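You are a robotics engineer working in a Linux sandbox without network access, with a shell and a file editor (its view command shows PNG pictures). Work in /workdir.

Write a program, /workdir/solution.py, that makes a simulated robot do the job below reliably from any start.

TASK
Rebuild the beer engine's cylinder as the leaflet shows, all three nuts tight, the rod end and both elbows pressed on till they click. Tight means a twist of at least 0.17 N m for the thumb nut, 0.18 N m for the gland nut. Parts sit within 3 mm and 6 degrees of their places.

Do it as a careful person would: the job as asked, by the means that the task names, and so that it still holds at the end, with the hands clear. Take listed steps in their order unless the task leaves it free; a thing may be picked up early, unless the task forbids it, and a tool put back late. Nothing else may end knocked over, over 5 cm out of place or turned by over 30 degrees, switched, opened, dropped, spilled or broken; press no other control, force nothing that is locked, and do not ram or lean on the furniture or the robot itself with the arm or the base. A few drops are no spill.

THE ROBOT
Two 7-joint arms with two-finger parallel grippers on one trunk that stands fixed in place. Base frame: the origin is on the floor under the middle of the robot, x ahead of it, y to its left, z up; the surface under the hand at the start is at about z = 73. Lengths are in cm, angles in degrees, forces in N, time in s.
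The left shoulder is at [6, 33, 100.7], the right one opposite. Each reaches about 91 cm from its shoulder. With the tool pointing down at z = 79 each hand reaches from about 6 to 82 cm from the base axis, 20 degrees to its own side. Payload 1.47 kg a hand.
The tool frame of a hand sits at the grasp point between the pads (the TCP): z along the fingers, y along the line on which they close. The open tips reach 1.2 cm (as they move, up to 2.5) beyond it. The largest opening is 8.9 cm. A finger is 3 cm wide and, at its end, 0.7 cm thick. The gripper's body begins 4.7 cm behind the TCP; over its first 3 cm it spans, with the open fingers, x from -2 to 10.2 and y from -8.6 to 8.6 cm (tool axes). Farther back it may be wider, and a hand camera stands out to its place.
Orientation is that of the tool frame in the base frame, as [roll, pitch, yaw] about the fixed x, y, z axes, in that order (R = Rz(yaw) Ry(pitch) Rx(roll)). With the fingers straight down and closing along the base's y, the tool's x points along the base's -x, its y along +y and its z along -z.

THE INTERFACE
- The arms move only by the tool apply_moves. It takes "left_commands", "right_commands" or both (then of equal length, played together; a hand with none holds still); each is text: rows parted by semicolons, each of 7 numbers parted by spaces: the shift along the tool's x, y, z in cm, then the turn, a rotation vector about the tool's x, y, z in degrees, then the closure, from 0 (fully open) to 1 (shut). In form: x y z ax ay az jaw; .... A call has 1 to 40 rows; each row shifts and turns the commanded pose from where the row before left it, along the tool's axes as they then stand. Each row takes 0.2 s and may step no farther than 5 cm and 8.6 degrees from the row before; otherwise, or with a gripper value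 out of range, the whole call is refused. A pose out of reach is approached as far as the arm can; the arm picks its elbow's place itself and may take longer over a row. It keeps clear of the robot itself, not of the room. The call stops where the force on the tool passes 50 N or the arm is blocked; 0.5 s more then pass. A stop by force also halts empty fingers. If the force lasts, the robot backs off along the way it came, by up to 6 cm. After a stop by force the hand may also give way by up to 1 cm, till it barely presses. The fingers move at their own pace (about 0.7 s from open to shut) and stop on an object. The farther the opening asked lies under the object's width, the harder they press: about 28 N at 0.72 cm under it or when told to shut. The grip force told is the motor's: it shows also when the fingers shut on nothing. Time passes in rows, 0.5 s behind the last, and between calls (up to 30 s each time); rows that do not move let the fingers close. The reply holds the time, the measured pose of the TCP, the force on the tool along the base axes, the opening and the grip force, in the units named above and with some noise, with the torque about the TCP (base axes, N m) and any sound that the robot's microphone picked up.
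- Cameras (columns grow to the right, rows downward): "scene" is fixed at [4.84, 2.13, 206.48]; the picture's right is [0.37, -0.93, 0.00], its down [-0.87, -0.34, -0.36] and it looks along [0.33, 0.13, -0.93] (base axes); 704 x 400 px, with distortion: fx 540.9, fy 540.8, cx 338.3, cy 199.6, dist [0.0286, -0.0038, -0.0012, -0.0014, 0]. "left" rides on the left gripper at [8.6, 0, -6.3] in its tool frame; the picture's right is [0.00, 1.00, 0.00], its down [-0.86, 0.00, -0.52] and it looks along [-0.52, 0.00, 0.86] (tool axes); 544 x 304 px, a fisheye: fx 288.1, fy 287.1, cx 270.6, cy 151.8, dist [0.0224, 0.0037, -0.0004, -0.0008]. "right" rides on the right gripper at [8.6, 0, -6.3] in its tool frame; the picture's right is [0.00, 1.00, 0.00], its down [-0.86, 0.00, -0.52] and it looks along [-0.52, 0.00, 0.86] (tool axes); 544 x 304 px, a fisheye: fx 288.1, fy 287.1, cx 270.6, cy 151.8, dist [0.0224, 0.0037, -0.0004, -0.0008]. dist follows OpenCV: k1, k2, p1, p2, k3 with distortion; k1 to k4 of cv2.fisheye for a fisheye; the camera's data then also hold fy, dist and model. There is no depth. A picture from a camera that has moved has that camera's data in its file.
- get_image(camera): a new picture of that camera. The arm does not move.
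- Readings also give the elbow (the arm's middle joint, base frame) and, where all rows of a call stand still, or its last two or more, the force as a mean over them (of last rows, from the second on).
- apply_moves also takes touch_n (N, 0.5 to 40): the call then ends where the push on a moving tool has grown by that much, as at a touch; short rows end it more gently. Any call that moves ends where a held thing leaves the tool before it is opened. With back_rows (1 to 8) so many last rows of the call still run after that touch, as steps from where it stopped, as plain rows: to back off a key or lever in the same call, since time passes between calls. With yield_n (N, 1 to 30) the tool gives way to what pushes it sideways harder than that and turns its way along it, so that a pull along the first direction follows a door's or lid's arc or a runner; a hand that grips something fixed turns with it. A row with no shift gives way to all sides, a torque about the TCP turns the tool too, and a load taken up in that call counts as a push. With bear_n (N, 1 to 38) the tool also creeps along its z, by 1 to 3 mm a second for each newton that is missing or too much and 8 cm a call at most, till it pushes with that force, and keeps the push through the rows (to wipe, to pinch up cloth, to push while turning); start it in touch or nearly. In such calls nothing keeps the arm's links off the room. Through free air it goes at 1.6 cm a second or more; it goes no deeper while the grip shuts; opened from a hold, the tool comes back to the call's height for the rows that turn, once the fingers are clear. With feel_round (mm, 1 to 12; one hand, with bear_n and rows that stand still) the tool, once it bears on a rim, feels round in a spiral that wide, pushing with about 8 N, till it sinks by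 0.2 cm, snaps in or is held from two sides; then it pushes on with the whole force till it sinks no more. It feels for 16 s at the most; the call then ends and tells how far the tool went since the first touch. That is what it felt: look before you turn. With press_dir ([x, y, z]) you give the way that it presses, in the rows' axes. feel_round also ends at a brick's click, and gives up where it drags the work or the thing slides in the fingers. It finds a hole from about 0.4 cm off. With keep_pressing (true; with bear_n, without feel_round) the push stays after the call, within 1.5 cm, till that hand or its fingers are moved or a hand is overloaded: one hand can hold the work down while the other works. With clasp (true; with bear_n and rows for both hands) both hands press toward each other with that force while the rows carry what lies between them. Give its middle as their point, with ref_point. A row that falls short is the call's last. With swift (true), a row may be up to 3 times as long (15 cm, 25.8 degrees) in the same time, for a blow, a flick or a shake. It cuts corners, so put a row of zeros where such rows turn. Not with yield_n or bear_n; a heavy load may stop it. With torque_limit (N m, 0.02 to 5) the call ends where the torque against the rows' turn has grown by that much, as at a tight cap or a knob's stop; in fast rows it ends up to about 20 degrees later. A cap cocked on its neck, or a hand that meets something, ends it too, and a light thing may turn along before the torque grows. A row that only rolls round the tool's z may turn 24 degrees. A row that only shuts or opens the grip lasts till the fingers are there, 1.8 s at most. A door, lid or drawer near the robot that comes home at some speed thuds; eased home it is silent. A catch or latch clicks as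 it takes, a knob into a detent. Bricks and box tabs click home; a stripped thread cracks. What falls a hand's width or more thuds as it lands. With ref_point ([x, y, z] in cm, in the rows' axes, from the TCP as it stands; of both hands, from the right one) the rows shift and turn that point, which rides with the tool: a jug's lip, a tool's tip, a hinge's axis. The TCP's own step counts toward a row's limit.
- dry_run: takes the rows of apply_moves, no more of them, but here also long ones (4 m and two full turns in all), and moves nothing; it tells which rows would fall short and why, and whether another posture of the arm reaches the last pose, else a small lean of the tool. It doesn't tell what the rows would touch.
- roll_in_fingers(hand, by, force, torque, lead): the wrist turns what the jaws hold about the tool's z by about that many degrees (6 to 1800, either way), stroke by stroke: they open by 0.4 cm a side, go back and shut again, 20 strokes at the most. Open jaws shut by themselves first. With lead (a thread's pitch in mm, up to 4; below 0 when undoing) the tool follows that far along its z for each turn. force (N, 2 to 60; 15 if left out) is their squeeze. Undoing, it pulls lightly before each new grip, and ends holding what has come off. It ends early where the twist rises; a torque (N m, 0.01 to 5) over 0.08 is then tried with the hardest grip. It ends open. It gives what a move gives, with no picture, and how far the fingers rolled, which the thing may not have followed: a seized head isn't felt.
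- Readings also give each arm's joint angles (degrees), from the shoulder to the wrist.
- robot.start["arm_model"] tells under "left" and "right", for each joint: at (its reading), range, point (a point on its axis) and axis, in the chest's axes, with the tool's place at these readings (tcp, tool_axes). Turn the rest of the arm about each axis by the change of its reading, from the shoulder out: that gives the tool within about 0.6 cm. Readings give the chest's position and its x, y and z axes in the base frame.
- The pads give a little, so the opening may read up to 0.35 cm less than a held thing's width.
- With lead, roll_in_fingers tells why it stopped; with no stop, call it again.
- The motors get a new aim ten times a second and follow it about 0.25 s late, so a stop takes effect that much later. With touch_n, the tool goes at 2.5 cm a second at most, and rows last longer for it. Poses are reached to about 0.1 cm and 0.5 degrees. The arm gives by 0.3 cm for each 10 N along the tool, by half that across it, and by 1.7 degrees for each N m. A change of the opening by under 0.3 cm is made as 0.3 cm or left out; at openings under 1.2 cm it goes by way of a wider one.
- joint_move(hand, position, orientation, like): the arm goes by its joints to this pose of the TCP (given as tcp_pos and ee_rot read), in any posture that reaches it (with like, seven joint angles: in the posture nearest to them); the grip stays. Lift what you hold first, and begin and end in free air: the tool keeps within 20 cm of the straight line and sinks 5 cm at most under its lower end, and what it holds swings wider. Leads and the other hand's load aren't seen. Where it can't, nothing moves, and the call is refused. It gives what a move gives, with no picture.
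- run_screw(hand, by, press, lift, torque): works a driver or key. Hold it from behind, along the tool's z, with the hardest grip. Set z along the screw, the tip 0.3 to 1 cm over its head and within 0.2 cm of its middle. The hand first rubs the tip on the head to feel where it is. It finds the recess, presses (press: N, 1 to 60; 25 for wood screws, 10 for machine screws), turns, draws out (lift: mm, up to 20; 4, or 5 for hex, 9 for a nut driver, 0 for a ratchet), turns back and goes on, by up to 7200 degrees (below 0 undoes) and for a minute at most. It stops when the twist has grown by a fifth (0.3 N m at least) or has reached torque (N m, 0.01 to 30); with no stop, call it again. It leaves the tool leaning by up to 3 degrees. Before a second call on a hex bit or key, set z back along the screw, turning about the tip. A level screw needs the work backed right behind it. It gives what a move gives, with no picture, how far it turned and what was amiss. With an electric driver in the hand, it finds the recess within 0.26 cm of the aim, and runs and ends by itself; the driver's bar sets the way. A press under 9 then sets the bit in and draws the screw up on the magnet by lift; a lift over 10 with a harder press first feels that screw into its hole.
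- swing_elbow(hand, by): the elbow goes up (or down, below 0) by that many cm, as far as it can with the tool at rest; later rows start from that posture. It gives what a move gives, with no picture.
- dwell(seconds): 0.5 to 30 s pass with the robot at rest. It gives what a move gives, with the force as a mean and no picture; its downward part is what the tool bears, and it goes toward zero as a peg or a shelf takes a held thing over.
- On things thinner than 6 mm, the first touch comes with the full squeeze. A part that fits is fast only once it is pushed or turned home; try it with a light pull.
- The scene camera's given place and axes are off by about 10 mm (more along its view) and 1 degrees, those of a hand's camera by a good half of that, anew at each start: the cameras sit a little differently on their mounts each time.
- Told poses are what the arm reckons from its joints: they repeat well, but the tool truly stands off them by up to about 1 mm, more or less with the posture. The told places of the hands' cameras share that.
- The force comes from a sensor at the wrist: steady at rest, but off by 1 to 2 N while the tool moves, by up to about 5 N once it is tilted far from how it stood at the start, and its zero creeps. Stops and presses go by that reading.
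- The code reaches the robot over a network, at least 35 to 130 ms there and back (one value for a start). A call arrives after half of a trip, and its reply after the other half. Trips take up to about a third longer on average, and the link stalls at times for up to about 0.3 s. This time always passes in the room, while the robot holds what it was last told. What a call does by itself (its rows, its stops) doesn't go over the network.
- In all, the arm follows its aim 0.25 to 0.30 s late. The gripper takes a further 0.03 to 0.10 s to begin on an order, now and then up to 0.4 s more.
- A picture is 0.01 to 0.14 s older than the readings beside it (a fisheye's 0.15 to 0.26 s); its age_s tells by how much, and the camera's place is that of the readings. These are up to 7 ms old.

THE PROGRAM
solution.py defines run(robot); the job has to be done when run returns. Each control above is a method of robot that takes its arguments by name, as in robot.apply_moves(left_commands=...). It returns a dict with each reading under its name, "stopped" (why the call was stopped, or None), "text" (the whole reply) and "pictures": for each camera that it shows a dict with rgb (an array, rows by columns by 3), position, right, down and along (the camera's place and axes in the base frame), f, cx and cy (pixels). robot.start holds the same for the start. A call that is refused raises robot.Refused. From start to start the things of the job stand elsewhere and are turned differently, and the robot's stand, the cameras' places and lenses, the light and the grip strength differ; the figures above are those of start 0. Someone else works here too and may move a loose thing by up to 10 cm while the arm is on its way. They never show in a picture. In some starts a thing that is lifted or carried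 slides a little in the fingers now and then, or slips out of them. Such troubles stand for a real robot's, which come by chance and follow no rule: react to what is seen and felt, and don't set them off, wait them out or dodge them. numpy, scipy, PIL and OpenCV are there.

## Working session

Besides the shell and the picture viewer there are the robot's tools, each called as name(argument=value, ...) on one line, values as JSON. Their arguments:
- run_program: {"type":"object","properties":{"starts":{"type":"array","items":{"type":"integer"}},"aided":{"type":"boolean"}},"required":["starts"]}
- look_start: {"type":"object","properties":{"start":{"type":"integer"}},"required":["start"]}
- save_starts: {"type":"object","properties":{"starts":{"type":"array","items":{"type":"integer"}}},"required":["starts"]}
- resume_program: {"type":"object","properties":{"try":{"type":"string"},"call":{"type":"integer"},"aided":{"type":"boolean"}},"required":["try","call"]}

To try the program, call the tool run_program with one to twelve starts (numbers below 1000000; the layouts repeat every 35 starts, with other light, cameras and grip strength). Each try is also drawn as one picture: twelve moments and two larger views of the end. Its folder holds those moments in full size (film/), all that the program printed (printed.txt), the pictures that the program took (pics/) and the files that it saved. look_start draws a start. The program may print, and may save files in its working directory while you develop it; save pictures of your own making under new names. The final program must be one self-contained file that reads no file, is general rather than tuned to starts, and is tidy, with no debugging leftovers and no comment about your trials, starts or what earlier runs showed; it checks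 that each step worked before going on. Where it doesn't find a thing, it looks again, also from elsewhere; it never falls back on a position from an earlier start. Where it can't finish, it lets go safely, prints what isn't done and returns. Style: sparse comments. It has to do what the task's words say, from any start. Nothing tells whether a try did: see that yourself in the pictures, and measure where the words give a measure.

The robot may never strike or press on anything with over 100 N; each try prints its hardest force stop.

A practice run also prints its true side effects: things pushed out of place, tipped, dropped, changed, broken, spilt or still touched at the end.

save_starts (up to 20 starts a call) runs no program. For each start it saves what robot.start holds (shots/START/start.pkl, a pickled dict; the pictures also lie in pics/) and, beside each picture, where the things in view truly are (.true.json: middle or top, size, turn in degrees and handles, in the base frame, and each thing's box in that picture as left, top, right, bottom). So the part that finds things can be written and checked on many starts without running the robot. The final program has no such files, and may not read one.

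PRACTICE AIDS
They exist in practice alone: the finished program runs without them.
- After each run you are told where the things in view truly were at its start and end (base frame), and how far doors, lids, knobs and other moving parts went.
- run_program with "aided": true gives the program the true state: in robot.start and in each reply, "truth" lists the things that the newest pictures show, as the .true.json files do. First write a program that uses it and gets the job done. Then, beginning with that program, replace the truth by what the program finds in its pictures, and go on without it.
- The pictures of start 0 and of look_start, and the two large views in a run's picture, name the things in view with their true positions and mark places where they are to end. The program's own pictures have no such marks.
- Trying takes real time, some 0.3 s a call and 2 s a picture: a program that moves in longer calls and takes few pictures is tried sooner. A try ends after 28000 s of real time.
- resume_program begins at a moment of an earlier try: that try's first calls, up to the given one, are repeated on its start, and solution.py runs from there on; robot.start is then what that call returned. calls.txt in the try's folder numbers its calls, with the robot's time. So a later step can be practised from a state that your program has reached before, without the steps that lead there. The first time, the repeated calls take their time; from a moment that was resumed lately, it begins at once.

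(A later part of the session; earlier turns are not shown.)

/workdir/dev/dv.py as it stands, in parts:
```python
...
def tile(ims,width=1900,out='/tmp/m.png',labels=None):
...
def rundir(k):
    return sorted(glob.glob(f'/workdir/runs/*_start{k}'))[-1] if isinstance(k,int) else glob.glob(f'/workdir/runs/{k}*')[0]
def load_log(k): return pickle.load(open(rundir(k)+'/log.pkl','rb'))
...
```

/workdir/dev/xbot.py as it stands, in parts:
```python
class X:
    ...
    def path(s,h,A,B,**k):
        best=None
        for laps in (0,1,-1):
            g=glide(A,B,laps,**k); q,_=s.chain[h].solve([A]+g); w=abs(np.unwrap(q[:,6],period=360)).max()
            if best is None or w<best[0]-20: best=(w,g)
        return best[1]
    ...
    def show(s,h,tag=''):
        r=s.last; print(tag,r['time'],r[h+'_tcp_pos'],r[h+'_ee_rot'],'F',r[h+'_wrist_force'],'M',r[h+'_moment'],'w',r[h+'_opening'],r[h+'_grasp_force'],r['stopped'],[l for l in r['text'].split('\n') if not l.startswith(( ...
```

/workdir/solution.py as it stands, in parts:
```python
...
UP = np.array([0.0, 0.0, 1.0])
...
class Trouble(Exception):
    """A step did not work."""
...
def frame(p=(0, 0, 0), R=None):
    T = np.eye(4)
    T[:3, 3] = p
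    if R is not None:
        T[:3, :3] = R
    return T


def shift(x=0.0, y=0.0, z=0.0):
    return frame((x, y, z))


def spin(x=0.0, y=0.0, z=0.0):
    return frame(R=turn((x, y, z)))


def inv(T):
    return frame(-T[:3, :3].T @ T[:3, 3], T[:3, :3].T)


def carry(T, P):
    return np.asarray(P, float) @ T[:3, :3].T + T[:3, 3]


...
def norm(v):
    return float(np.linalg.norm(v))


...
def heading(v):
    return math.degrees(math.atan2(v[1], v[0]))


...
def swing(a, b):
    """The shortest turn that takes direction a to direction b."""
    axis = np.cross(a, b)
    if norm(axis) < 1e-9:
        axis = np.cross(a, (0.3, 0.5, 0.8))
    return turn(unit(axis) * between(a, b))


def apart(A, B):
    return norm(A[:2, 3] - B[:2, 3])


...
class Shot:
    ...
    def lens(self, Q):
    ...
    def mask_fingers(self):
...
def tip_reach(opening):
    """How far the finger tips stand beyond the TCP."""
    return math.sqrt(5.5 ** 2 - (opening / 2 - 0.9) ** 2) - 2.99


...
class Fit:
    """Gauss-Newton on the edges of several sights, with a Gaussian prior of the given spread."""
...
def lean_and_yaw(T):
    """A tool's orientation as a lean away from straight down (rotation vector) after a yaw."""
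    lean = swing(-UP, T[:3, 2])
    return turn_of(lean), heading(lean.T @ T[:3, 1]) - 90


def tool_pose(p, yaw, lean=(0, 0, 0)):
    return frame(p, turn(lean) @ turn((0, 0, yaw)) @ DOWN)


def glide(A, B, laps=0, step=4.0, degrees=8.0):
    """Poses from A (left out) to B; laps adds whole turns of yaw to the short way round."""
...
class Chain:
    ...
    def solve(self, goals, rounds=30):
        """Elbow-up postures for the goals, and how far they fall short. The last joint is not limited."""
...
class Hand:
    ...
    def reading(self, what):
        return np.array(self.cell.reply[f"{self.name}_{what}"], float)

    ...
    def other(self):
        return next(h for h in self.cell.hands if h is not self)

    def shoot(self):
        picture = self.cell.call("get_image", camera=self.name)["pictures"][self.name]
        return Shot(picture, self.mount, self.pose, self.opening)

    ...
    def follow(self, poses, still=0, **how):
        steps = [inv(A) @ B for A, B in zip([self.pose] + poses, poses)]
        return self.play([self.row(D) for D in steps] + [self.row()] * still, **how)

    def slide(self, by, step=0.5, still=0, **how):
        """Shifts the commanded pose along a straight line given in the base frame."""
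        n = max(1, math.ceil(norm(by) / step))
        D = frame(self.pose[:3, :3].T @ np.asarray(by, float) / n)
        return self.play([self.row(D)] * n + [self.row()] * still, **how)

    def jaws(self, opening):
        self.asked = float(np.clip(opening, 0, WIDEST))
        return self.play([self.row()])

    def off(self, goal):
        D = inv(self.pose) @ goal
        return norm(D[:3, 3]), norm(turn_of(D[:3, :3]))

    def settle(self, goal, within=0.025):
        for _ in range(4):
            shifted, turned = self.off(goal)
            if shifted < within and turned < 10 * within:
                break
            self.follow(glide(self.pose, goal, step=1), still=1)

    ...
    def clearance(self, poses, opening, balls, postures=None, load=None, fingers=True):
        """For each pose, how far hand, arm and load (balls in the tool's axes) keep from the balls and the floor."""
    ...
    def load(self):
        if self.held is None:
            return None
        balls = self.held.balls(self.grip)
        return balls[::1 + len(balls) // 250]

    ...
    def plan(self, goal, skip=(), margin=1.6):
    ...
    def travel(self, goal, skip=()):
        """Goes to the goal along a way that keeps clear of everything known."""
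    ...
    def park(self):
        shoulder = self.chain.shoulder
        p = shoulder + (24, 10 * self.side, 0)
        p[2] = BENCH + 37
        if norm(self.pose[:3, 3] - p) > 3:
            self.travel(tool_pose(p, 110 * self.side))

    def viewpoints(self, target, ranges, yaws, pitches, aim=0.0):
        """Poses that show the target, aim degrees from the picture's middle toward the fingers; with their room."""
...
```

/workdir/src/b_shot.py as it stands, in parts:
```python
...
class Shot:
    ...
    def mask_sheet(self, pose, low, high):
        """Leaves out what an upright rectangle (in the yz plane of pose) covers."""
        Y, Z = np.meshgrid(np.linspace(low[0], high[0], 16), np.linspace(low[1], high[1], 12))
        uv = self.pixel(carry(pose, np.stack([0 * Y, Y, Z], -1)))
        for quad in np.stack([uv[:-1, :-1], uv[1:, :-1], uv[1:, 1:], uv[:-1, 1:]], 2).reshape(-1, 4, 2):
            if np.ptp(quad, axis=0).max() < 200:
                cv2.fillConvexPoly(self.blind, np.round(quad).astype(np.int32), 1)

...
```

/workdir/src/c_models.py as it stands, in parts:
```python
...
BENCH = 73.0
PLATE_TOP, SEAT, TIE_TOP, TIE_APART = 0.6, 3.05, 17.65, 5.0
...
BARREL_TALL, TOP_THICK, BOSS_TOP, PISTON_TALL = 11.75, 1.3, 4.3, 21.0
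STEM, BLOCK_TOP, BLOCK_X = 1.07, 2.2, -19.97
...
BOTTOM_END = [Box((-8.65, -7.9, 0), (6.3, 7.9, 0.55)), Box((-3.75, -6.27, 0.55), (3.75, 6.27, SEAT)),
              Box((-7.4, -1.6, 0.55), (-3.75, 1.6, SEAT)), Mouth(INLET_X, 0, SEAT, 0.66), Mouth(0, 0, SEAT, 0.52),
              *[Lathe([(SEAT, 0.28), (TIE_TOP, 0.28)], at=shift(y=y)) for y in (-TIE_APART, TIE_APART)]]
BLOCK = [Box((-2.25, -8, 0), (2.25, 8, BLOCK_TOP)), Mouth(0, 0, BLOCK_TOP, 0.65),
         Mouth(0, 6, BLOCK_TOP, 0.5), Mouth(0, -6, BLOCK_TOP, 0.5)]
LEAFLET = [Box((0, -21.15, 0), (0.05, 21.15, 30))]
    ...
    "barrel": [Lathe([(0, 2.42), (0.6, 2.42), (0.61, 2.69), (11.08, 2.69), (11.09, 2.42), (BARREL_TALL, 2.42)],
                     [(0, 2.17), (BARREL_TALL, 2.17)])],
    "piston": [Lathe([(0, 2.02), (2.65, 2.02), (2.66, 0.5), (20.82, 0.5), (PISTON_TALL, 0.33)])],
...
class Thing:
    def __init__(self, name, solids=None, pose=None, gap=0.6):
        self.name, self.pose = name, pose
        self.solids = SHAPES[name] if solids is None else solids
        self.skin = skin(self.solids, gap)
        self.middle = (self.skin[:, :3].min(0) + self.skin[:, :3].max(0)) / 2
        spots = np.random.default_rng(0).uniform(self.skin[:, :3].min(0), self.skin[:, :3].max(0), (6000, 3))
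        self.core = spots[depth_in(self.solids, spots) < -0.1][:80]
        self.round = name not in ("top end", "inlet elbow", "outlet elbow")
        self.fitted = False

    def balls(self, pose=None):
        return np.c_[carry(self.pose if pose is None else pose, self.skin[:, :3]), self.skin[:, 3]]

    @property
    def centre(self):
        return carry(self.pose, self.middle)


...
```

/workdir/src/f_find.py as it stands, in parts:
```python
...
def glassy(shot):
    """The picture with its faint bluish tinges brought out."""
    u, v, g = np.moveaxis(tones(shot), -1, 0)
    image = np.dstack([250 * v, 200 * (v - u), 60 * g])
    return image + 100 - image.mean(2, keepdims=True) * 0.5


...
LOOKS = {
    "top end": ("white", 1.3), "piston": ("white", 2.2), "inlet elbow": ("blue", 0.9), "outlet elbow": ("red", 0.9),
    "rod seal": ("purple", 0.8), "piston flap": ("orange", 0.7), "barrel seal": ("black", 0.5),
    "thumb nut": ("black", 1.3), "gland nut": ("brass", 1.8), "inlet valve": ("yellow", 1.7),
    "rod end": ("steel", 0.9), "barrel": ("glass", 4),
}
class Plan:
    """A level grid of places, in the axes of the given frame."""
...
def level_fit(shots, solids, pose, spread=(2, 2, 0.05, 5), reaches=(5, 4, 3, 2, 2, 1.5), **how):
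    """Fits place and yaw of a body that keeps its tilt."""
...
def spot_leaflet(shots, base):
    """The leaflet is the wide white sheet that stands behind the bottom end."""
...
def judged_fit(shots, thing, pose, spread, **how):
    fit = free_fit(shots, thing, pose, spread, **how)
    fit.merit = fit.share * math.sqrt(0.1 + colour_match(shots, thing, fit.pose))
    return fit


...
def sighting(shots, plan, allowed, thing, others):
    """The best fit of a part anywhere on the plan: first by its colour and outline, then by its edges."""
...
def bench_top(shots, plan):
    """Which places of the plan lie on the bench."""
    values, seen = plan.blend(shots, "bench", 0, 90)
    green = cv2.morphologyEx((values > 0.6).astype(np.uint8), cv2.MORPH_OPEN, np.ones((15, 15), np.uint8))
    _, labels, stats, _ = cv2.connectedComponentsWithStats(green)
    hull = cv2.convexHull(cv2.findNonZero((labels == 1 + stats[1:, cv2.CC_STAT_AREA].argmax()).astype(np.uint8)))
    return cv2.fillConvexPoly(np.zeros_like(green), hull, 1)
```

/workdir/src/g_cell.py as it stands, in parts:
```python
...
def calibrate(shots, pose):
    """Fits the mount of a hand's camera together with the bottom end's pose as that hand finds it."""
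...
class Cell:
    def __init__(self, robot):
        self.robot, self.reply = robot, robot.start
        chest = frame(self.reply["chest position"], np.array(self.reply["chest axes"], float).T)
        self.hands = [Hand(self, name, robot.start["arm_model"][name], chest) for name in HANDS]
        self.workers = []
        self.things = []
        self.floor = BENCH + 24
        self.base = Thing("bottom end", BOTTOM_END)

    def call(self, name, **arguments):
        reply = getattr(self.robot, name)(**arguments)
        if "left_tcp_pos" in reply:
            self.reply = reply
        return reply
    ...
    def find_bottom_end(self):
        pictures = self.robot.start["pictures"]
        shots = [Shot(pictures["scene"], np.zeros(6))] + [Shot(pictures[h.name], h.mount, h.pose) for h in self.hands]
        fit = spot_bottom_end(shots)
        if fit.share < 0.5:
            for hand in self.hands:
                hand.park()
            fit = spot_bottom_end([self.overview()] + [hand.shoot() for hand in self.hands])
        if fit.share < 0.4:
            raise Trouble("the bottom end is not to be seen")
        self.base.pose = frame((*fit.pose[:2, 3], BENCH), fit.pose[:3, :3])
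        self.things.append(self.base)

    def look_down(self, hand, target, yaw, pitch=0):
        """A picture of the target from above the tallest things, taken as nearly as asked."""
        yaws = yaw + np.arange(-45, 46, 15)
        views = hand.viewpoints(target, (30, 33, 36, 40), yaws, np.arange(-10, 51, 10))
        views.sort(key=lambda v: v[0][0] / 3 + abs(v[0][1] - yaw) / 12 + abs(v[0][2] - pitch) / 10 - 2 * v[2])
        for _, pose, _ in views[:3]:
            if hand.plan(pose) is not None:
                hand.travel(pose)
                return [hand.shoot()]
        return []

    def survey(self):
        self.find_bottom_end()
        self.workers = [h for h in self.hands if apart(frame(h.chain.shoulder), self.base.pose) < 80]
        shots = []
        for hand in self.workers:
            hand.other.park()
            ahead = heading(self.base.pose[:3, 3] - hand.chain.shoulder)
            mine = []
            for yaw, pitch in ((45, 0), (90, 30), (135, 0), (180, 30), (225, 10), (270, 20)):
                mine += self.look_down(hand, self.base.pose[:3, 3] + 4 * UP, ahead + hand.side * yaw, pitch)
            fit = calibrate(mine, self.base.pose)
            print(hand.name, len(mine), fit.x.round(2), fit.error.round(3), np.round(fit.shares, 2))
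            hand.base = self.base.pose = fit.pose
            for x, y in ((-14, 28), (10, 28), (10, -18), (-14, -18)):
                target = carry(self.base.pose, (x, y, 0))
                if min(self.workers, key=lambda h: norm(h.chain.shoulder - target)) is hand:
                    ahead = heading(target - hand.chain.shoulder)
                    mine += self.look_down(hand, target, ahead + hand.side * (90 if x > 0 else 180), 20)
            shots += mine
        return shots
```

View /tmp/m.png

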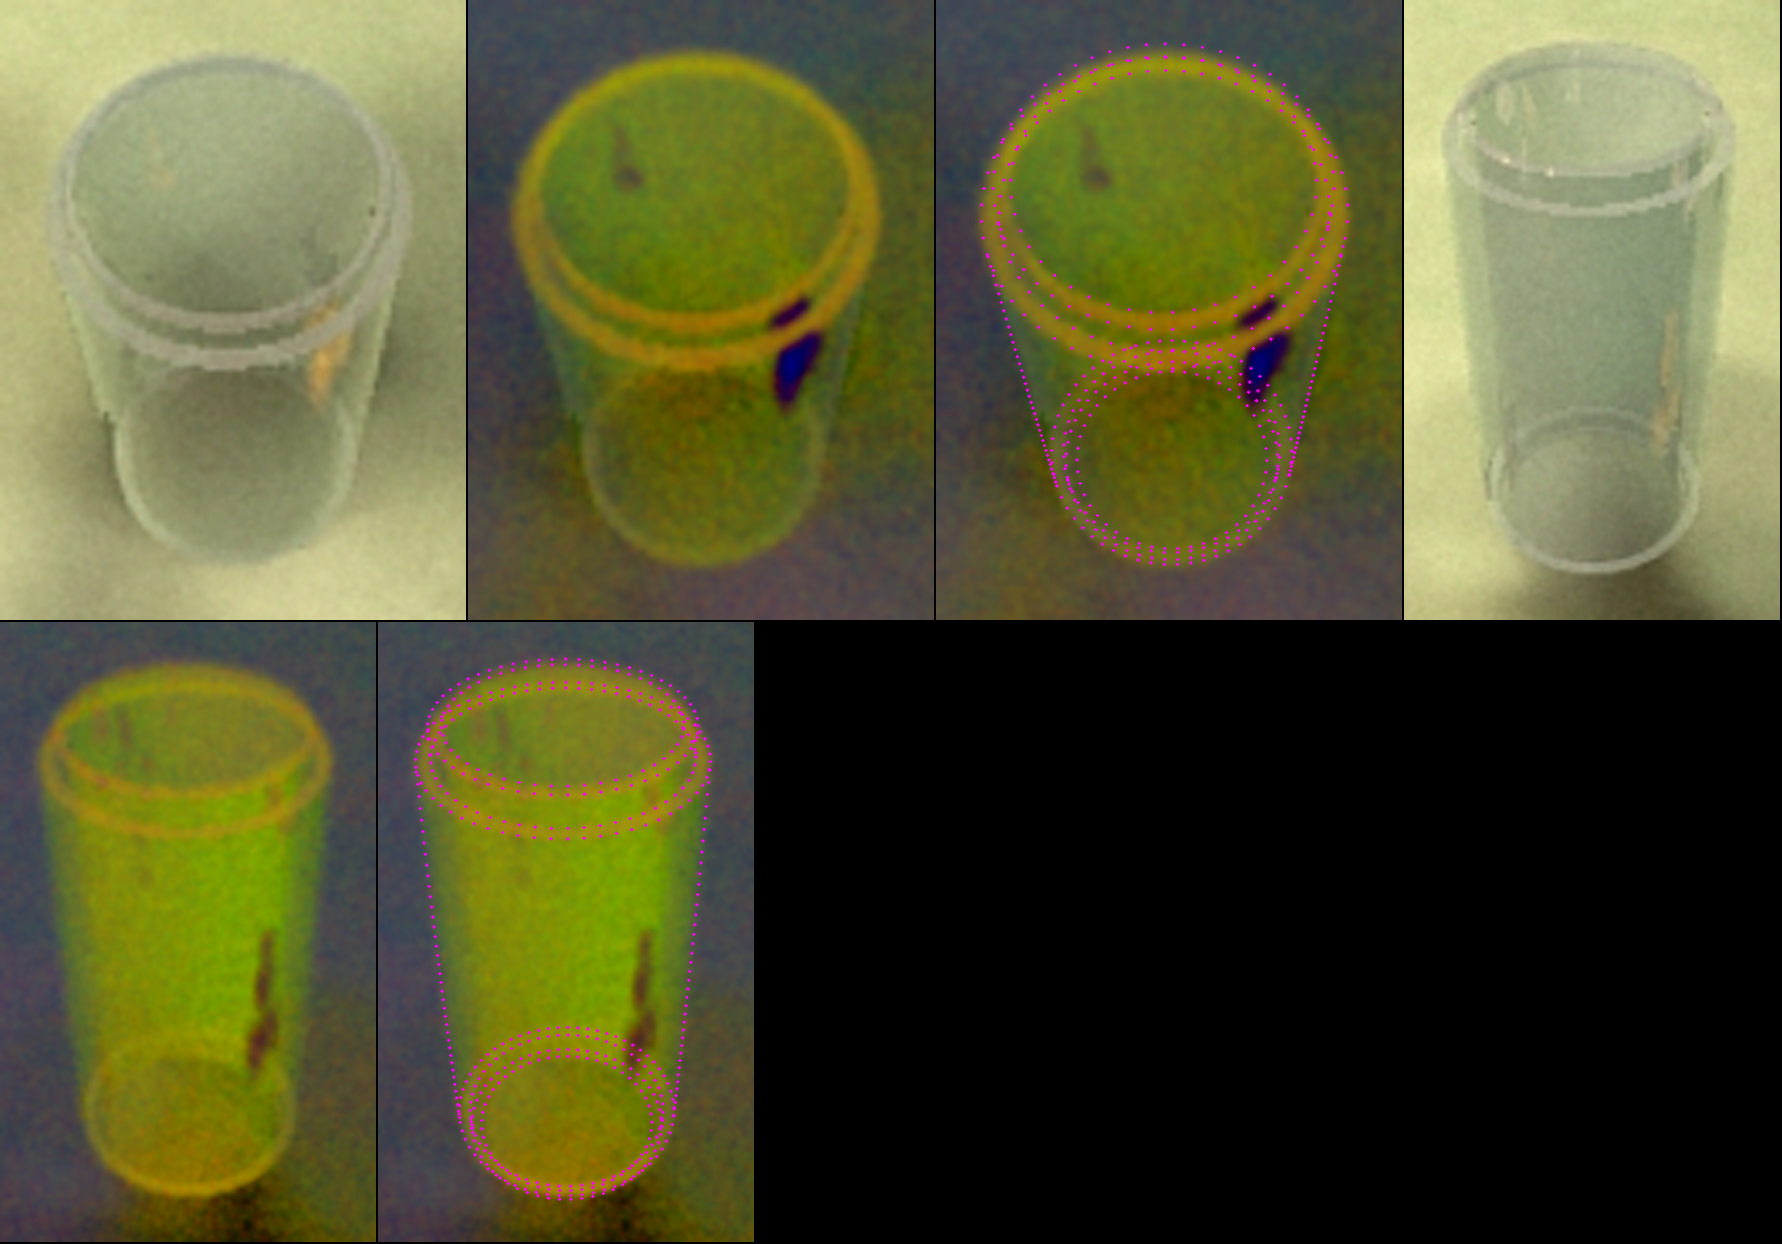

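```bash
cd /workdir; python3 - <<'E'
s=open('src/f_find.py').read()
s=s.replace('''    image = np.dstack([250 * v, 200 * (v - u), 60 * g])
    return image + 100 - image.mean(2, keepdims=True) * 0.5
''','''    image = np.dstack([500 * v, 300 * (v - u), 220 * g])
    return np.maximum(image + 100 - cv2.GaussianBlur(image, (0, 0), 8), 0)
''')
open('src/f_find.py','w').write(s)
s=open('src/c_models.py').read()
s=s.replace('''                     [(0, 2.17), (BARREL_TALL, 2.17)])],''','''                     [(0, 2.17), (BARREL_TALL, 2.17)],
                     rims=[(0, 2.42), (11.08, 2.69), (BARREL_TALL, 2.42), (BARREL_TALL, 2.17)])],''')
s=s.replace('''        self.fitted = False
''','''        self.loose = solids is None
''')
s=s.replace('''    @property
    def centre(self):''','''    def variants(self, pose, step=15):
        """The poses that look the same as this one."""
        return [pose @ spin(z=yaw) for yaw in range(0, 360, step if self.round else 360)]

    @property
    def centre(self):''')
open('src/c_models.py','w').write(s)

s=open('src/g_cell.py').read()
i=s.index('    def survey(self):')
s=s[:i]+'''    def survey(self):
        self.find_bottom_end()
        self.workers = [h for h in self.hands if apart(frame(h.chain.shoulder), self.base.pose) < 80]
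        shots = []
        for hand in self.workers:
            hand.other.park()
            mine = []
            for yaw, pitch in ((45, 0), (90, 20), (135, 0), (180, 20), (225, 10), (270, 20)):
                mine += self.look_down(hand, self.base.pose[:3, 3] + 4 * UP, yaw, pitch)
            for x, y, yaw in ((-14, -18, 180), (10, -18, 90), (10, 28, 90), (-14, 28, 180), (-12, 24, 45), (-12, -16, 45)):
                target = carry(self.base.pose, (x, y, 0))
                if self.nearest(target) is hand:
                    mine += self.look_down(hand, target, yaw, 15)
            if len(mine) < 3:
                raise Trouble(f"the {hand.name} hand cannot look at the bench")
            hand.base = self.base.pose = calibrate(mine, self.base.pose).pose
            shots += mine
        self.leaflet.pose = spot_leaflet(shots, self.base.pose).pose
        self.block.pose = level_fit(shots, BLOCK, self.base.pose @ shift(BLOCK_X), (0.5, 0.5, 0.02, 1)).pose
        self.plan = Plan(self.base.pose, (-36, 34), (-42, 58), 0.2)
        self.top = bench_top(shots, self.plan)
        self.identify(self.parts, shots)
        self.seek([part for part in self.parts if part.pose is None])

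    def nearest(self, target):
        return min(self.workers, key=lambda h: norm(h.chain.shoulder[:2] - target[:2]))

    def identify(self, parts, shots, near=None):
        """Finds the parts in the shots; those that do not show are left without a pose."""
        allowed = cv2.dilate(self.top, np.ones((11, 11), np.uint8))
        if near is not None:
            allowed = allowed * (np.linalg.norm(self.plan.P[..., :2] - near[:2], axis=-1) < 16)
        for part in parts:
            part.pose = None
        for part in parts:
            for s in shots:
                s.mask_fingers()
                if part.name != "barrel":
                    s.mask_sheet(self.leaflet.pose, (-21.6, -0.3), (21.6, 30.5))
            others = [t for t in self.things if t is not part and t is not self.leaflet]
            fit = sighting(shots, self.plan, allowed, part, others)
            if fit is not None and fit.merit > (0.2 if part.name == "barrel" else 0.3):
                part.pose = fit.pose
        tall = [p for p in self.parts if p.pose is None and p.name in ("piston", "barrel")]
        self.floor = BENCH + (24 if tall else 5 if any(p.pose is None for p in self.parts) else 0)

    def seek(self, parts):
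        """Looks for parts round where they were, then all over the bench."""
        wide = [carry(self.base.pose, (x, y, 0)) for y in (-20, 8, 36) for x in (-14, 12)]
        last = parts[0].centre if len(parts) == 1 and parts[0].pose is not None else None
        for near, targets, yaws in ((last, [last], (60, 150, 240)), (None, wide, (110, 220))):
            if not parts or targets[0] is None:
                continue
            self.floor = max(self.floor, BENCH + 24 * any(p.name in ("piston", "barrel") for p in parts))
            shots = []
            for target in targets:
                hand = self.nearest(target)
                hand.other.park()
                for yaw in yaws:
                    shots += self.look_down(hand, np.r_[target[:2], BENCH], yaw, 15)
            if shots:
                self.identify(parts, shots, near)
                parts = [p for p in parts if p.pose is None]
        if parts:
            raise Trouble("not found: " + ", ".join(p.name for p in parts))
'''
s=s.replace('''        self.things = []
        self.floor = BENCH + 24
        self.base = Thing("bottom end", BOTTOM_END)
''','''        self.floor = BENCH + 24
        self.plan = self.top = None
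        self.base, self.block = Thing("bottom end", BOTTOM_END), Thing("block", BLOCK)
        self.leaflet = Thing("leaflet", LEAFLET, gap=1.0)
        self.parts = [Thing(name) for name in LOOKS for _ in range(1 + (name in ("barrel seal", "thumb nut")))]
        self.things = [self.base, self.block, self.leaflet] + self.parts
''').replace("        self.things.append(self.base)\n","")
s=s.replace('''        yaws = yaw + np.arange(-45, 46, 15)''','''        yaw = heading(target - hand.chain.shoulder) + hand.side * yaw
        yaws = yaw + np.arange(-45, 46, 15)''')
s=s.replace("hand.viewpoints(target, (30, 33, 36, 40), yaws, np.arange(-10, 51, 10))","hand.viewpoints(target, (30, 33, 36, 40, 44), yaws, np.arange(-10, 51, 10))")
s=s.replace("        views.sort(key","        views = [v for v in views if v[1][2, 3] > BENCH + 28]\n        views.sort(key")
open('src/g_cell.py','w').write(s)
E
cat > src/h_grips.py <<'E'


# ---------------------------------------------------------------- ways to hold the parts

class Grip:
    """The tool's pose in a part's frame: the pads close on point, with pad = (x, distance from the tips) on it."""

    def __init__(self, width, point, yaw=0.0, pitch=0.0, pad=(0.0, 0.0), cost=0.0, play=1.1):
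        R = (tool_pose((0, 0, 0), yaw) @ spin(y=pitch))[:3, :3]
        self.pose = frame(point - R @ (pad[0], 0, tip_reach(width) - pad[1]), R)
        self.width, self.gap, self.pitch, self.cost = width, width + play, pitch, cost


def tip_grip(width, low, pitch, yaw=0.0, at=(0, 0), cost=0.0):
    """A grip of something low, with the fingers' lowest corner at that height."""
    corner = -np.clip(pitch / 15, -1, 1) * 1.1
    point = np.array([*at, low + (1.5 - abs(corner)) * math.sin(math.radians(abs(pitch)))])
    return Grip(width, point, yaw, pitch, (corner, 0), cost + abs(pitch) / 45 + 0.15 * (pitch < 0))


PITCHES = (0, 10, -10, 20, -20, 30, 40, 50)
WAISTS = {"barrel seal": (5.88, 0.1), "inlet valve": (1.42, 1.8), "piston flap": (3.38, 0.12),
          "thumb nut": (2.43, 0.6), "rod seal": (1.76, 0.3), "gland nut": (3.36, 0.9)}


def grips(name):
    if name in WAISTS:
        return [tip_grip(*WAISTS[name], pitch) for pitch in PITCHES]
    if name == "barrel":
        return [Grip(5.38, 9.7 * UP, 0, p, (0, 1.3), abs(p) / 60, 1.6) for p in PITCHES + (-30, -40)]
    if name == "piston":
        return [Grip(1.0, z * UP, 0, p, (0, 1.4), abs(p) / 60 + (19 - z) / 10, 2.5)
                for z in (19, 16.5) for p in PITCHES + (-30, -40, 65)]
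    if name == "top end":
        return [tip_grip(3.0, 0.15, pitch, yaw, (-4.9, 0)) for yaw in (0, 180) for pitch in PITCHES]
    return []


class Seat:
    """Where a part goes: its poses in the bottom end's frame, and from how far above it is lowered."""

    def __init__(self, poses, rise, release=0.0, rolls=(0,), pitches=None):
        self.poses, self.rise, self.release, self.rolls, self.pitches = poses, rise, release, rolls, pitches


class Move:
    """A hand, a grip, and the tool's poses for taking a part and for seating it."""

    def __init__(self, score, hand, grip, take, seat):
        self.score, self.hand, self.grip, self.take, self.seat = score, hand, grip, take, seat
E
cat > src/i_work.py <<'E'


# ---------------------------------------------------------------- handling

HOVER = 7.0


def above(T, by):
    return shift(z=by) @ T


class Handler(Cell):
    def rate(self, hand, ways, opening, balls, need, load=None):
        """Scores ways (lists of tool poses) by the arm's ease and by the room round the hand; -9 if barred."""
        ways = np.array(ways)
        q, short = hand.chain.solve(ways.reshape(-1, 4, 4))
        ease = hand.chain.ease(q, short).reshape(ways.shape[:2]).min(1)
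        q = q.reshape(*ways.shape[:2], 7)
        ease[np.ptp(q[..., 6], axis=1) > 200] = -1
        scores = np.full(len(ways), -9.0)
        near = balls[(np.linalg.norm(balls[:, :2] - ways[0, 0, :2, 3], axis=1) < 25) | (balls[:, 2] > BENCH + 8)]
        for i in np.flatnonzero(ease > 0):
            low = min(T[2, 3] + T[2, 2] * tip_reach(opening) - 1.5 * abs(T[2, 0]) - opening / 2 * abs(T[2, 1]) for T in ways[i])
            if low < BENCH - 0.1 or hand.clearance(ways[i, 0], opening, near).min() < need:
                continue
            room = hand.clearance(ways[i], opening, near, q[i]).min()
            if load is not None:
                room = min(room, hand.clearance(ways[i, -1], opening, near, load=load).min() + 0.5)
            if room >= need:
                scores[i] = min(ease[i], 1) + 1.2 * min(room, 0.8) + 0.1 * min(room, 2) - abs(q[i, 0, 6]) / 1000
        return scores

    def takes(self, hand, part, grip, pose=None):
        """The best tool pose for taking the part with this grip, and its score."""
        poses = [T @ grip.pose for T in part.variants(part.pose if pose is None else pose)]
        ways = [[T, T @ shift(z=-2), T @ shift(z=-4.5), T @ shift(z=-HOVER), above(T, 3)] for T in poses]
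        scores = self.rate(hand, ways, grip.gap, self.balls([part]), 0.08)
        if scores.max() > -9 and hand.clearance(poses[scores.argmax()], grip.gap, part.balls(pose), fingers=False)[0] < 0.1:
            return -9, None
        return scores.max(), poses[scores.argmax()]

    def seats(self, hand, part, grip, seat):
        """The best of the seat's poses for a part held with this grip, and its score."""
        poses = [T for pose in seat.poses for T in part.variants(pose)]
        heights = np.linspace(seat.release, seat.rise + 1, 2 + int((seat.rise - seat.release) / 2.5))
        ways = [[above(hand.base @ T @ spin(z=roll) @ grip.pose, z) for z in heights for roll in seat.rolls] for T in poses]
        scores = self.rate(hand, ways, grip.gap, self.balls([part]), 0.08)
        return scores.max(), poses[scores.argmax()]

    def choose(self, part, seat):
        best = None
        for grip in sorted(grips(part.name), key=lambda g: g.cost):
            if seat.pitches is not None and grip.pitch not in seat.pitches:
                continue
            if best is not None and best.score > 4.3 - grip.cost:
                break
            for hand in self.workers:
                taking, take = self.takes(hand, part, grip)
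                if taking > -9:
                    seating, pose = self.seats(hand, part, grip, seat)
                    if seating > -9 and (best is None or taking + seating - grip.cost > best.score):
                        best = Move(taking + seating - grip.cost, hand, grip, take, pose)
        return best

    def screens(self, part):
        return [(t.solids, t.pose) for t in self.things if t is not part and t.pose is not None and t.name != "barrel"
                and t is not self.leaflet and norm(t.centre - part.centre) < 16]

    def refit(self, part, shots):
        """Corrects a loose part's pose from near; False if it is not there."""
        upright = part.pose[2, 2] > 0.97
        level = upright and part.pose[2, 3] < BENCH + 0.25
        pose = part.pose
        if level:
            pose = frame((*pose[:2, 3], BENCH), swing(pose[:3, 2], UP) @ pose[:3, :3])
        spread = (0.4, 0.03, 0.2, 4) if level else (0.4, 0.08, 3, 6)
        fit = judged_fit(shots, part, pose, spread, reaches=(9, 7, 5, 4, 3, 2, 2, 1.5), screens=self.screens(part))
        if fit.count < 15 or fit.merit < (0.15 if part.name == "barrel" else 0.3):
            return False
        part.pose = fit.pose
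        return True

    def grasp(self, part, move):
        """Looks at the part from near, closes on it and lifts it a little; False if that came to nothing."""
        hand, grip = move.hand, move.grip
        hand.other.park()
        hand.jaws(grip.gap)
        hand.travel(move.take @ shift(z=-HOVER))
        before = part.pose
        if not self.refit(part, [hand.shoot()]):
            self.seek([part])
            return False
        take = min((T @ grip.pose for T in part.variants(part.pose, 1)), key=lambda T: abs(T - move.take)[:3, :3].sum())
        if norm(part.pose[:3, 3] - before[:3, 3]) > 0.8:
            return False
        hand.follow(glide(hand.pose, take @ shift(z=-3.5)), still=1)
        hand.settle(take @ shift(z=-3.5))
        reply = hand.follow(glide(hand.pose, take @ shift(z=-0.6), step=0.3) + glide(take @ shift(z=-0.6), take, step=0.12),
                            still=1, touch_n=4)
        if reply["stopped"] and hand.off(take)[0] > 0.25:
            hand.follow(glide(hand.pose, take @ shift(z=-HOVER)), still=1)
            return False
        hand.jaws(grip.width - SQUEEZE.get(part.name, 0.9))
        if not -0.6 < hand.opening - grip.width < 0.3 or hand.reading("grasp_force") < 1:
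            hand.jaws(grip.gap)
            hand.follow(glide(hand.pose, take @ shift(z=-HOVER)), still=1)
            return False
        hand.held, hand.grip = part, inv(hand.pose) @ take @ inv(grip.pose)
        hand.grip[1, 3] = inv(grip.pose)[1, 3]
        part.pose = None
        hand.slide(3 * UP, still=1)
        return True

    def fetch(self, part, seat):
        for _ in range(6):
            move = self.choose(part, seat)
            if move is None:
                raise Trouble(f"no grip for the {part.name}")
            if self.grasp(part, move):
                return move
        raise Trouble(f"the {part.name} could not be taken")

    def check_hold(self, hand, shot):
        part = hand.held
        fit = judged_fit([shot], part, shot.tool @ hand.grip, (0.05, 0.05, 1, 1), reaches=(7, 5, 4, 3, 2, 2, 1.5))
        return fit

    def aim(self, hand, shot):
        """The bottom end's pose as the hand finds it from where it now is."""
        screens = [(hand.held.solids, shot.tool @ hand.grip)] * (hand.held.name != "barrel") + self.screens(self.base)
        fit = level_fit([shot], BOTTOM_END, hand.base, (0.1, 0.1, 0.04, 0.2), (4, 3, 2, 2, 1.5), screens=screens)
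        return fit.pose if fit.count > 60 and fit.share > 0.35 else hand.base

    def let_go(self, hand, gap):
        part = hand.held
        part.pose = hand.pose @ hand.grip
        hand.jaws(gap)
        hand.held = None

    def put(self, part, seat):
        move = self.fetch(part, seat)
        hand = move.hand
        hand.travel(above(hand.base @ move.seat @ inv(hand.grip), seat.rise + 1))
        shot = hand.shoot()
        self.check_hold(hand, shot)
        goal = self.aim(hand, shot) @ move.seat @ inv(hand.grip)
        hand.settle(above(goal, seat.rise))
        hand.slide(-(seat.rise - seat.release + 0.15) * UP, 0.12, touch_n=4)
        print(part.name, "ends", (hand.pose[2, 3] - goal[2, 3]).round(2), self.reply["stopped"], hand.force)
        hand.shoot()
        self.let_go(hand, move.grip.gap)
        hand.slide(hand.pose[:3, 2] * -HOVER, 1, still=1)
        hand.shoot()


SQUEEZE = {"barrel seal": 0.3}
E
cat > dev/logger.py <<'E'


class Logged:
    def __init__(self, robot):
        self._r, self.start, self.Refused, self.log = robot, robot.start, robot.Refused, [("start", {}, robot.start)]

    def __getattr__(self, name):
        def call(**k):
            try:
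                r = getattr(self._r, name)(**k)
            except self.Refused as e:
                self.log.append((name, k, str(e)))
                raise
            keep = dict(r)
            if name != "get_image":
                keep.pop("pictures", None)
            self.log.append((name, k, keep))
            for t in r.get("truth") or []:
                DEV["truth"].setdefault(t["name"], {})
                DEV["last"] = r["truth"]
            odd = [l for l in r["text"].split("\n") if not l.startswith(("left_", "right_", "time", "chest", "left joints", "right joints")) and l.strip()]
            if name != "get_image" and odd and (VERBOSE or any("touch" not in l for l in odd)):
                note("  ~", name, " | ".join(odd)[:260])
            return r
        return call


DEV = {"truth": {}, "fits": [], "notes": [], "base": 0}
VERBOSE = True


def note(*a):
    import io
    f = io.StringIO()
    print(f"[{DEV['base'] + len(DEV['robot'].log) - 1}]", *a, file=f)
    open("notes.txt", "a").write(f.getvalue())


def _wrap(cls, name, after):
    old = getattr(cls, name)

    def new(self, *a, **k):
        r = old(self, *a, **k)
        after(self, r, *a, **k)
        return r
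    setattr(cls, name, new)


_Fit_init = Fit.__init__


def _fit_init(self, sights, *a, **k):
    _Fit_init(self, sights, *a, **k)
    import sys
    f = sys._getframe(1)
    names = []
    while f and len(names) < 6:
        names.append(f.f_code.co_name)
        f = f.f_back
    if not {"sighting", "calibrate", "spot_bottom_end", "survey", "tumbled_fit"} & set(names):
        tag = [n for n in names if n not in ("free_fit", "judged_fit", "level_fit", "new", "<genexpr>", "<listcomp>")][0]
        for s in sights:
            if len(s.P):
                DEV["fits"].append((DEV["base"] + len(DEV["robot"].log) - 1, tag, getattr(s.shot, "call", 0),
                                    s.shot.lens(carry(s.relative(self.x), s.P)).astype(np.float32), self.share))
        note("  fit", tag, self.x.round(2), "n", self.count, "share %.2f" % self.share)


Fit.__init__ = _fit_init
_wrap(Hand, "shoot", lambda self, r: setattr(r, "call", DEV["base"] + len(DEV["robot"].log) - 1))


def save_state(cell, tag):
    import pickle
    n = DEV["base"] + len(DEV["robot"].log) - 1
    keep = {k: v for k, v in cell.__dict__.items() if k not in ("robot", "reply")}
    robot, reply = cell.robot, cell.reply
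    cell.robot = cell.reply = None
    state = {"n": n, "hands": [{k: v for k, v in h.__dict__.items() if k not in ("cell", "chain", "held")} for h in cell.hands],
             "things": [{k: v for k, v in t.__dict__.items() if k not in ("solids", "skin", "core", "middle")} for t in cell.things],
             "workers": [h.name for h in cell.workers], "floor": cell.floor, "top": np.packbits(cell.top), "origin": cell.plan.origin,
             "extra": {k: v for k, v in keep.items() if k in ("done",)}}
    cell.robot, cell.reply = robot, reply
    pickle.dump(state, open(f"state_{tag}.pkl", "wb"))
    note("== state", tag)


def load_state(cell, blob):
    import pickle, base64, zlib
    state = pickle.loads(zlib.decompress(base64.b64decode(blob)))
    DEV["base"] = state["n"]
    for h, d in zip(cell.hands, state["hands"]):
        h.__dict__.update(d)
    for t, d in zip(cell.things, state["things"]):
        t.__dict__.update(d)
    cell.workers = [h for h in cell.hands if h.name in state["workers"]]
    cell.floor = state["floor"]
    cell.plan = Plan(state["origin"], (-36, 34), (-42, 58), 0.2)
    cell.top = np.unpackbits(state["top"])[:cell.plan.P[..., 0].size].reshape(cell.plan.P.shape[:2])
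    cell.__dict__.update(state["extra"])


_run = run


def run(robot):
    import pickle, time, traceback
    np.set_printoptions(precision=2, suppress=True, linewidth=170)
    r = DEV["robot"] = Logged(robot)
    t = time.time(); c = time.process_time()
    try:
        _run(r)
    except Exception:
        print("".join(traceback.format_exc().splitlines(True)[-7:]))
    finally:
        pickle.dump(r.log, open("log.pkl", "wb"))
        pickle.dump((DEV["base"], DEV["fits"]), open("fits.pkl", "wb"))
        print("real %.0f cpu %.0f" % (time.time() - t, time.process_time() - c))
E
cat > dev/m1.py <<'E'


def run(robot):
    cell = Handler(robot)
    _wrap(Handler, "choose", lambda s, m, part, seat: note("choose", part.name, m and (m.hand.name, m.grip.pitch, round(m.score, 2), lean_and_yaw(m.take)[1], heading(m.seat[:3, 0]))))
    cell.survey()
    note([(p.name, p.centre.round(1)) for p in cell.parts])
    save_state(cell, "survey")
    P = lambda name: next(p for p in cell.parts if p.name == name)
    cell.put(P("barrel seal"), Seat([shift(z=SEAT)], 1.0))
    save_state(cell, "ring")
    cell.put(P("inlet valve"), Seat([shift(z=SEAT - 1.35)], 1.8))
    save_state(cell, "valve")
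    cell.put(P("barrel"), Seat([shift(z=SEAT)], 2.2))
    save_state(cell, "barrel")
    cell.put(P("piston"), Seat([shift(z=4.56)], 10.8))
    save_state(cell, "piston")
E
cat >> dev/dv.py <<'E'
def show_fits(k,lo=0,hi=10**9,sc=380,tags=None,plain=False):
    log=load_log(k); b,fits=pickle.load(open(rundir(k)+'/fits.pkl','rb')); ims=[];labs=[]
    for n,tag,call,uv,share in fits:
        if not lo<=n<=hi or (tags and tag not in tags) or call<=b: continue
        r=log[call-b][2]; rgb=list(r['pictures'].values())[0]['rgb']
        l=np.maximum(uv.min(0)-25,0).astype(int); h=np.minimum(uv.max(0)+25,(544,304)).astype(int)
        im=(255*(rgb[l[1]:h[1],l[0]:h[0],::-1]/255.)**0.75).astype(np.uint8); f=sc/max(im.shape[:2])
        im=cv2.resize(im,None,fx=f,fy=f,interpolation=cv2.INTER_CUBIC)
        if not plain:
          for p in uv: cv2.circle(im,tuple(np.round(((p-l+.5)*f-.5)*16).astype(int)),14,(255,0,255),-1,cv2.LINE_AA,4)
        ims.append(im[::-1,::-1]); labs.append(f'{call} {tag} {share:.2f}')
    tile(ims,labels=labs)
def show_pics(k,calls=None,lo=0,hi=10**9,f=0.85):
    log=load_log(k); b,_=pickle.load(open(rundir(k)+'/fits.pkl','rb')); ims=[];labs=[]
    for i,(n,kw,r) in enumerate(log):
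        if n=='get_image' and (i+b in calls if calls else lo<=i+b<=hi):
            im=(255*(list(r['pictures'].values())[0]['rgb'][...,::-1]/255.)**0.75).astype(np.uint8)
            im=cv2.resize(im,None,fx=f,fy=f,interpolation=cv2.INTER_CUBIC)
            ims.append(im if kw['camera']=='scene' else im[::-1,::-1]); labs.append(i+b)
    tile(ims,labels=labs)
def truths(k,name,lo=0,hi=10**9):
    log=load_log(k); b,_=pickle.load(open(rundir(k)+'/fits.pkl','rb')); last=None
    for i,(n,kw,r) in enumerate(log):
        if isinstance(r,dict) and lo<=i+b<=hi:
            t=[(t['centre'],t['yaw'],t['tilt']) for t in r.get('truth') or [] if t['name'].endswith(name)]
            if t and t!=last: print(i+b,n,t); last=t
E
cat > dev/v.py <<'E'
import sys; sys.path.insert(0,'/workdir/dev')
from dv import *
exec(sys.argv[1])
E
cat > dev/build.sh <<'E'
#!/bin/bash
# build.sh main.py [final | state.pkl]
cd /workdir
cat src/[a-y]_*.py $1 > solution.py
if [ "$2" != final ]; then
  cat dev/logger.py >> solution.py
  python3 -c "
import sys,zlib,base64,pickle
f='$2'
print('STATE =',repr(base64.b64encode(zlib.compress(open(f,'rb').read())).decode() if f else None))
if f: print('resume at call',pickle.load(open(f,'rb'))['n'],file=sys.stderr)" >> solution.py
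fi
python3 -m py_compile solution.py && wc -l solution.py
E
bash dev/build.sh dev/m1.py
```

```text
1661 solution.py
```

run_program(starts=[35], aided=true)

```text
start 35: the program ran to its end; ended at 271 s after 152 calls; force stops 0; side effects: none; picture: runs/009_start35/film.png
truly, at the start (base frame, cm): inlet valve middle [47.2, 40.0, 74.4], turned -147.0 degrees; barrel seal middle [41.7, 14.6, 73.3], turned 73.0 degrees; barrel seal middle [57.6, 29.5, 73.3], turned -148.0 degrees; cylinder barrel middle [51.0, 47.3, 78.9], turned 37.0 degrees; piston middle [47.4, 28.6, 83.5], turned -165.0 degrees; piston flap middle [65.4, 31.5, 73.4], turned -110.0 degrees; top end middle [64.4, -8.4, 75.2], turned -97.0 degrees; rod seal middle [41.6, 36.3, 73.5], turned -23.0 degrees; thumb nut middle [52.0, -2.4, 73.9], turned -12.0 degrees; thumb nut middle [67.3, 16.7, 73.9], turned -175.0 degrees; gland nut middle [39.5, -9.5, 74.0], turned -113.0 degrees; rod end middle [42.1, 7.8, 73.9], turned 0.0 degrees; inlet elbow middle [40.5, -18.9, 73.7], turned -121.0 degrees; outlet elbow middle [31.7, 30.3, 73.7], turned 5.0 degrees
truly, at the end (base frame, cm): barrel seal middle [41.7, 14.8, 73.3], turned 74.0 degrees; barrel seal middle [57.6, 29.5, 73.3], turned -148.0 degrees; cylinder barrel middle [55.8, 12.1, 82.1], turned -53.0 degrees; piston middle [55.8, 12.0, 87.5], turned 166.0 degrees; piston flap middle [65.4, 31.5, 73.4], turned -110.0 degrees; top end middle [64.4, -8.4, 75.2], turned -97.0 degrees; rod seal middle [41.6, 36.3, 73.5], turned -23.0 degrees; thumb nut middle [52.0, -2.4, 73.9], turned -12.0 degrees; thumb nut middle [67.3, 16.7, 73.9], turned -175.0 degrees; gland nut middle [39.5, -9.5, 74.0], turned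 -113.0 degrees; rod end middle [42.1, 7.8, 73.9], turned 0.0 degrees; inlet elbow middle [40.5, -18.9, 73.7], turned -121.0 degrees; outlet elbow middle [31.7, 30.3, 73.7], turned 5.0 degrees; cylinder leaflet middle [84.3, 4.7, 86.3], turned -87.0 degrees; blue stopper middle [46.3, -58.5, 76.4], turned 90.0 degrees; red stopper middle [46.3, -64.5, 76.4], turned 90.0 degrees
barrel seal ends 0.43 stopped in row 7 (left hand): the force on the tool changed by as much as was asked; the commanded pose now lies on the row's line, as far along as the tool got [0.3 0.  0.1]
inlet valve ends 1.14 stopped in row 10 (left hand): the force on the tool changed by as much as was asked; the commanded pose now lies on the row's line, as far along as the tool got [0.5 0.1 0.1]
barrel ends 0.13 stopped in row 20 (left hand): the force on the tool changed by as much as was asked; the commanded pose now lies on the row's line, as far along as the tool got [ 0.2  0.2 -0.1]
piston ends -0.19 None [ 0.   0.2 -1.2]
real 292 cpu 27
```

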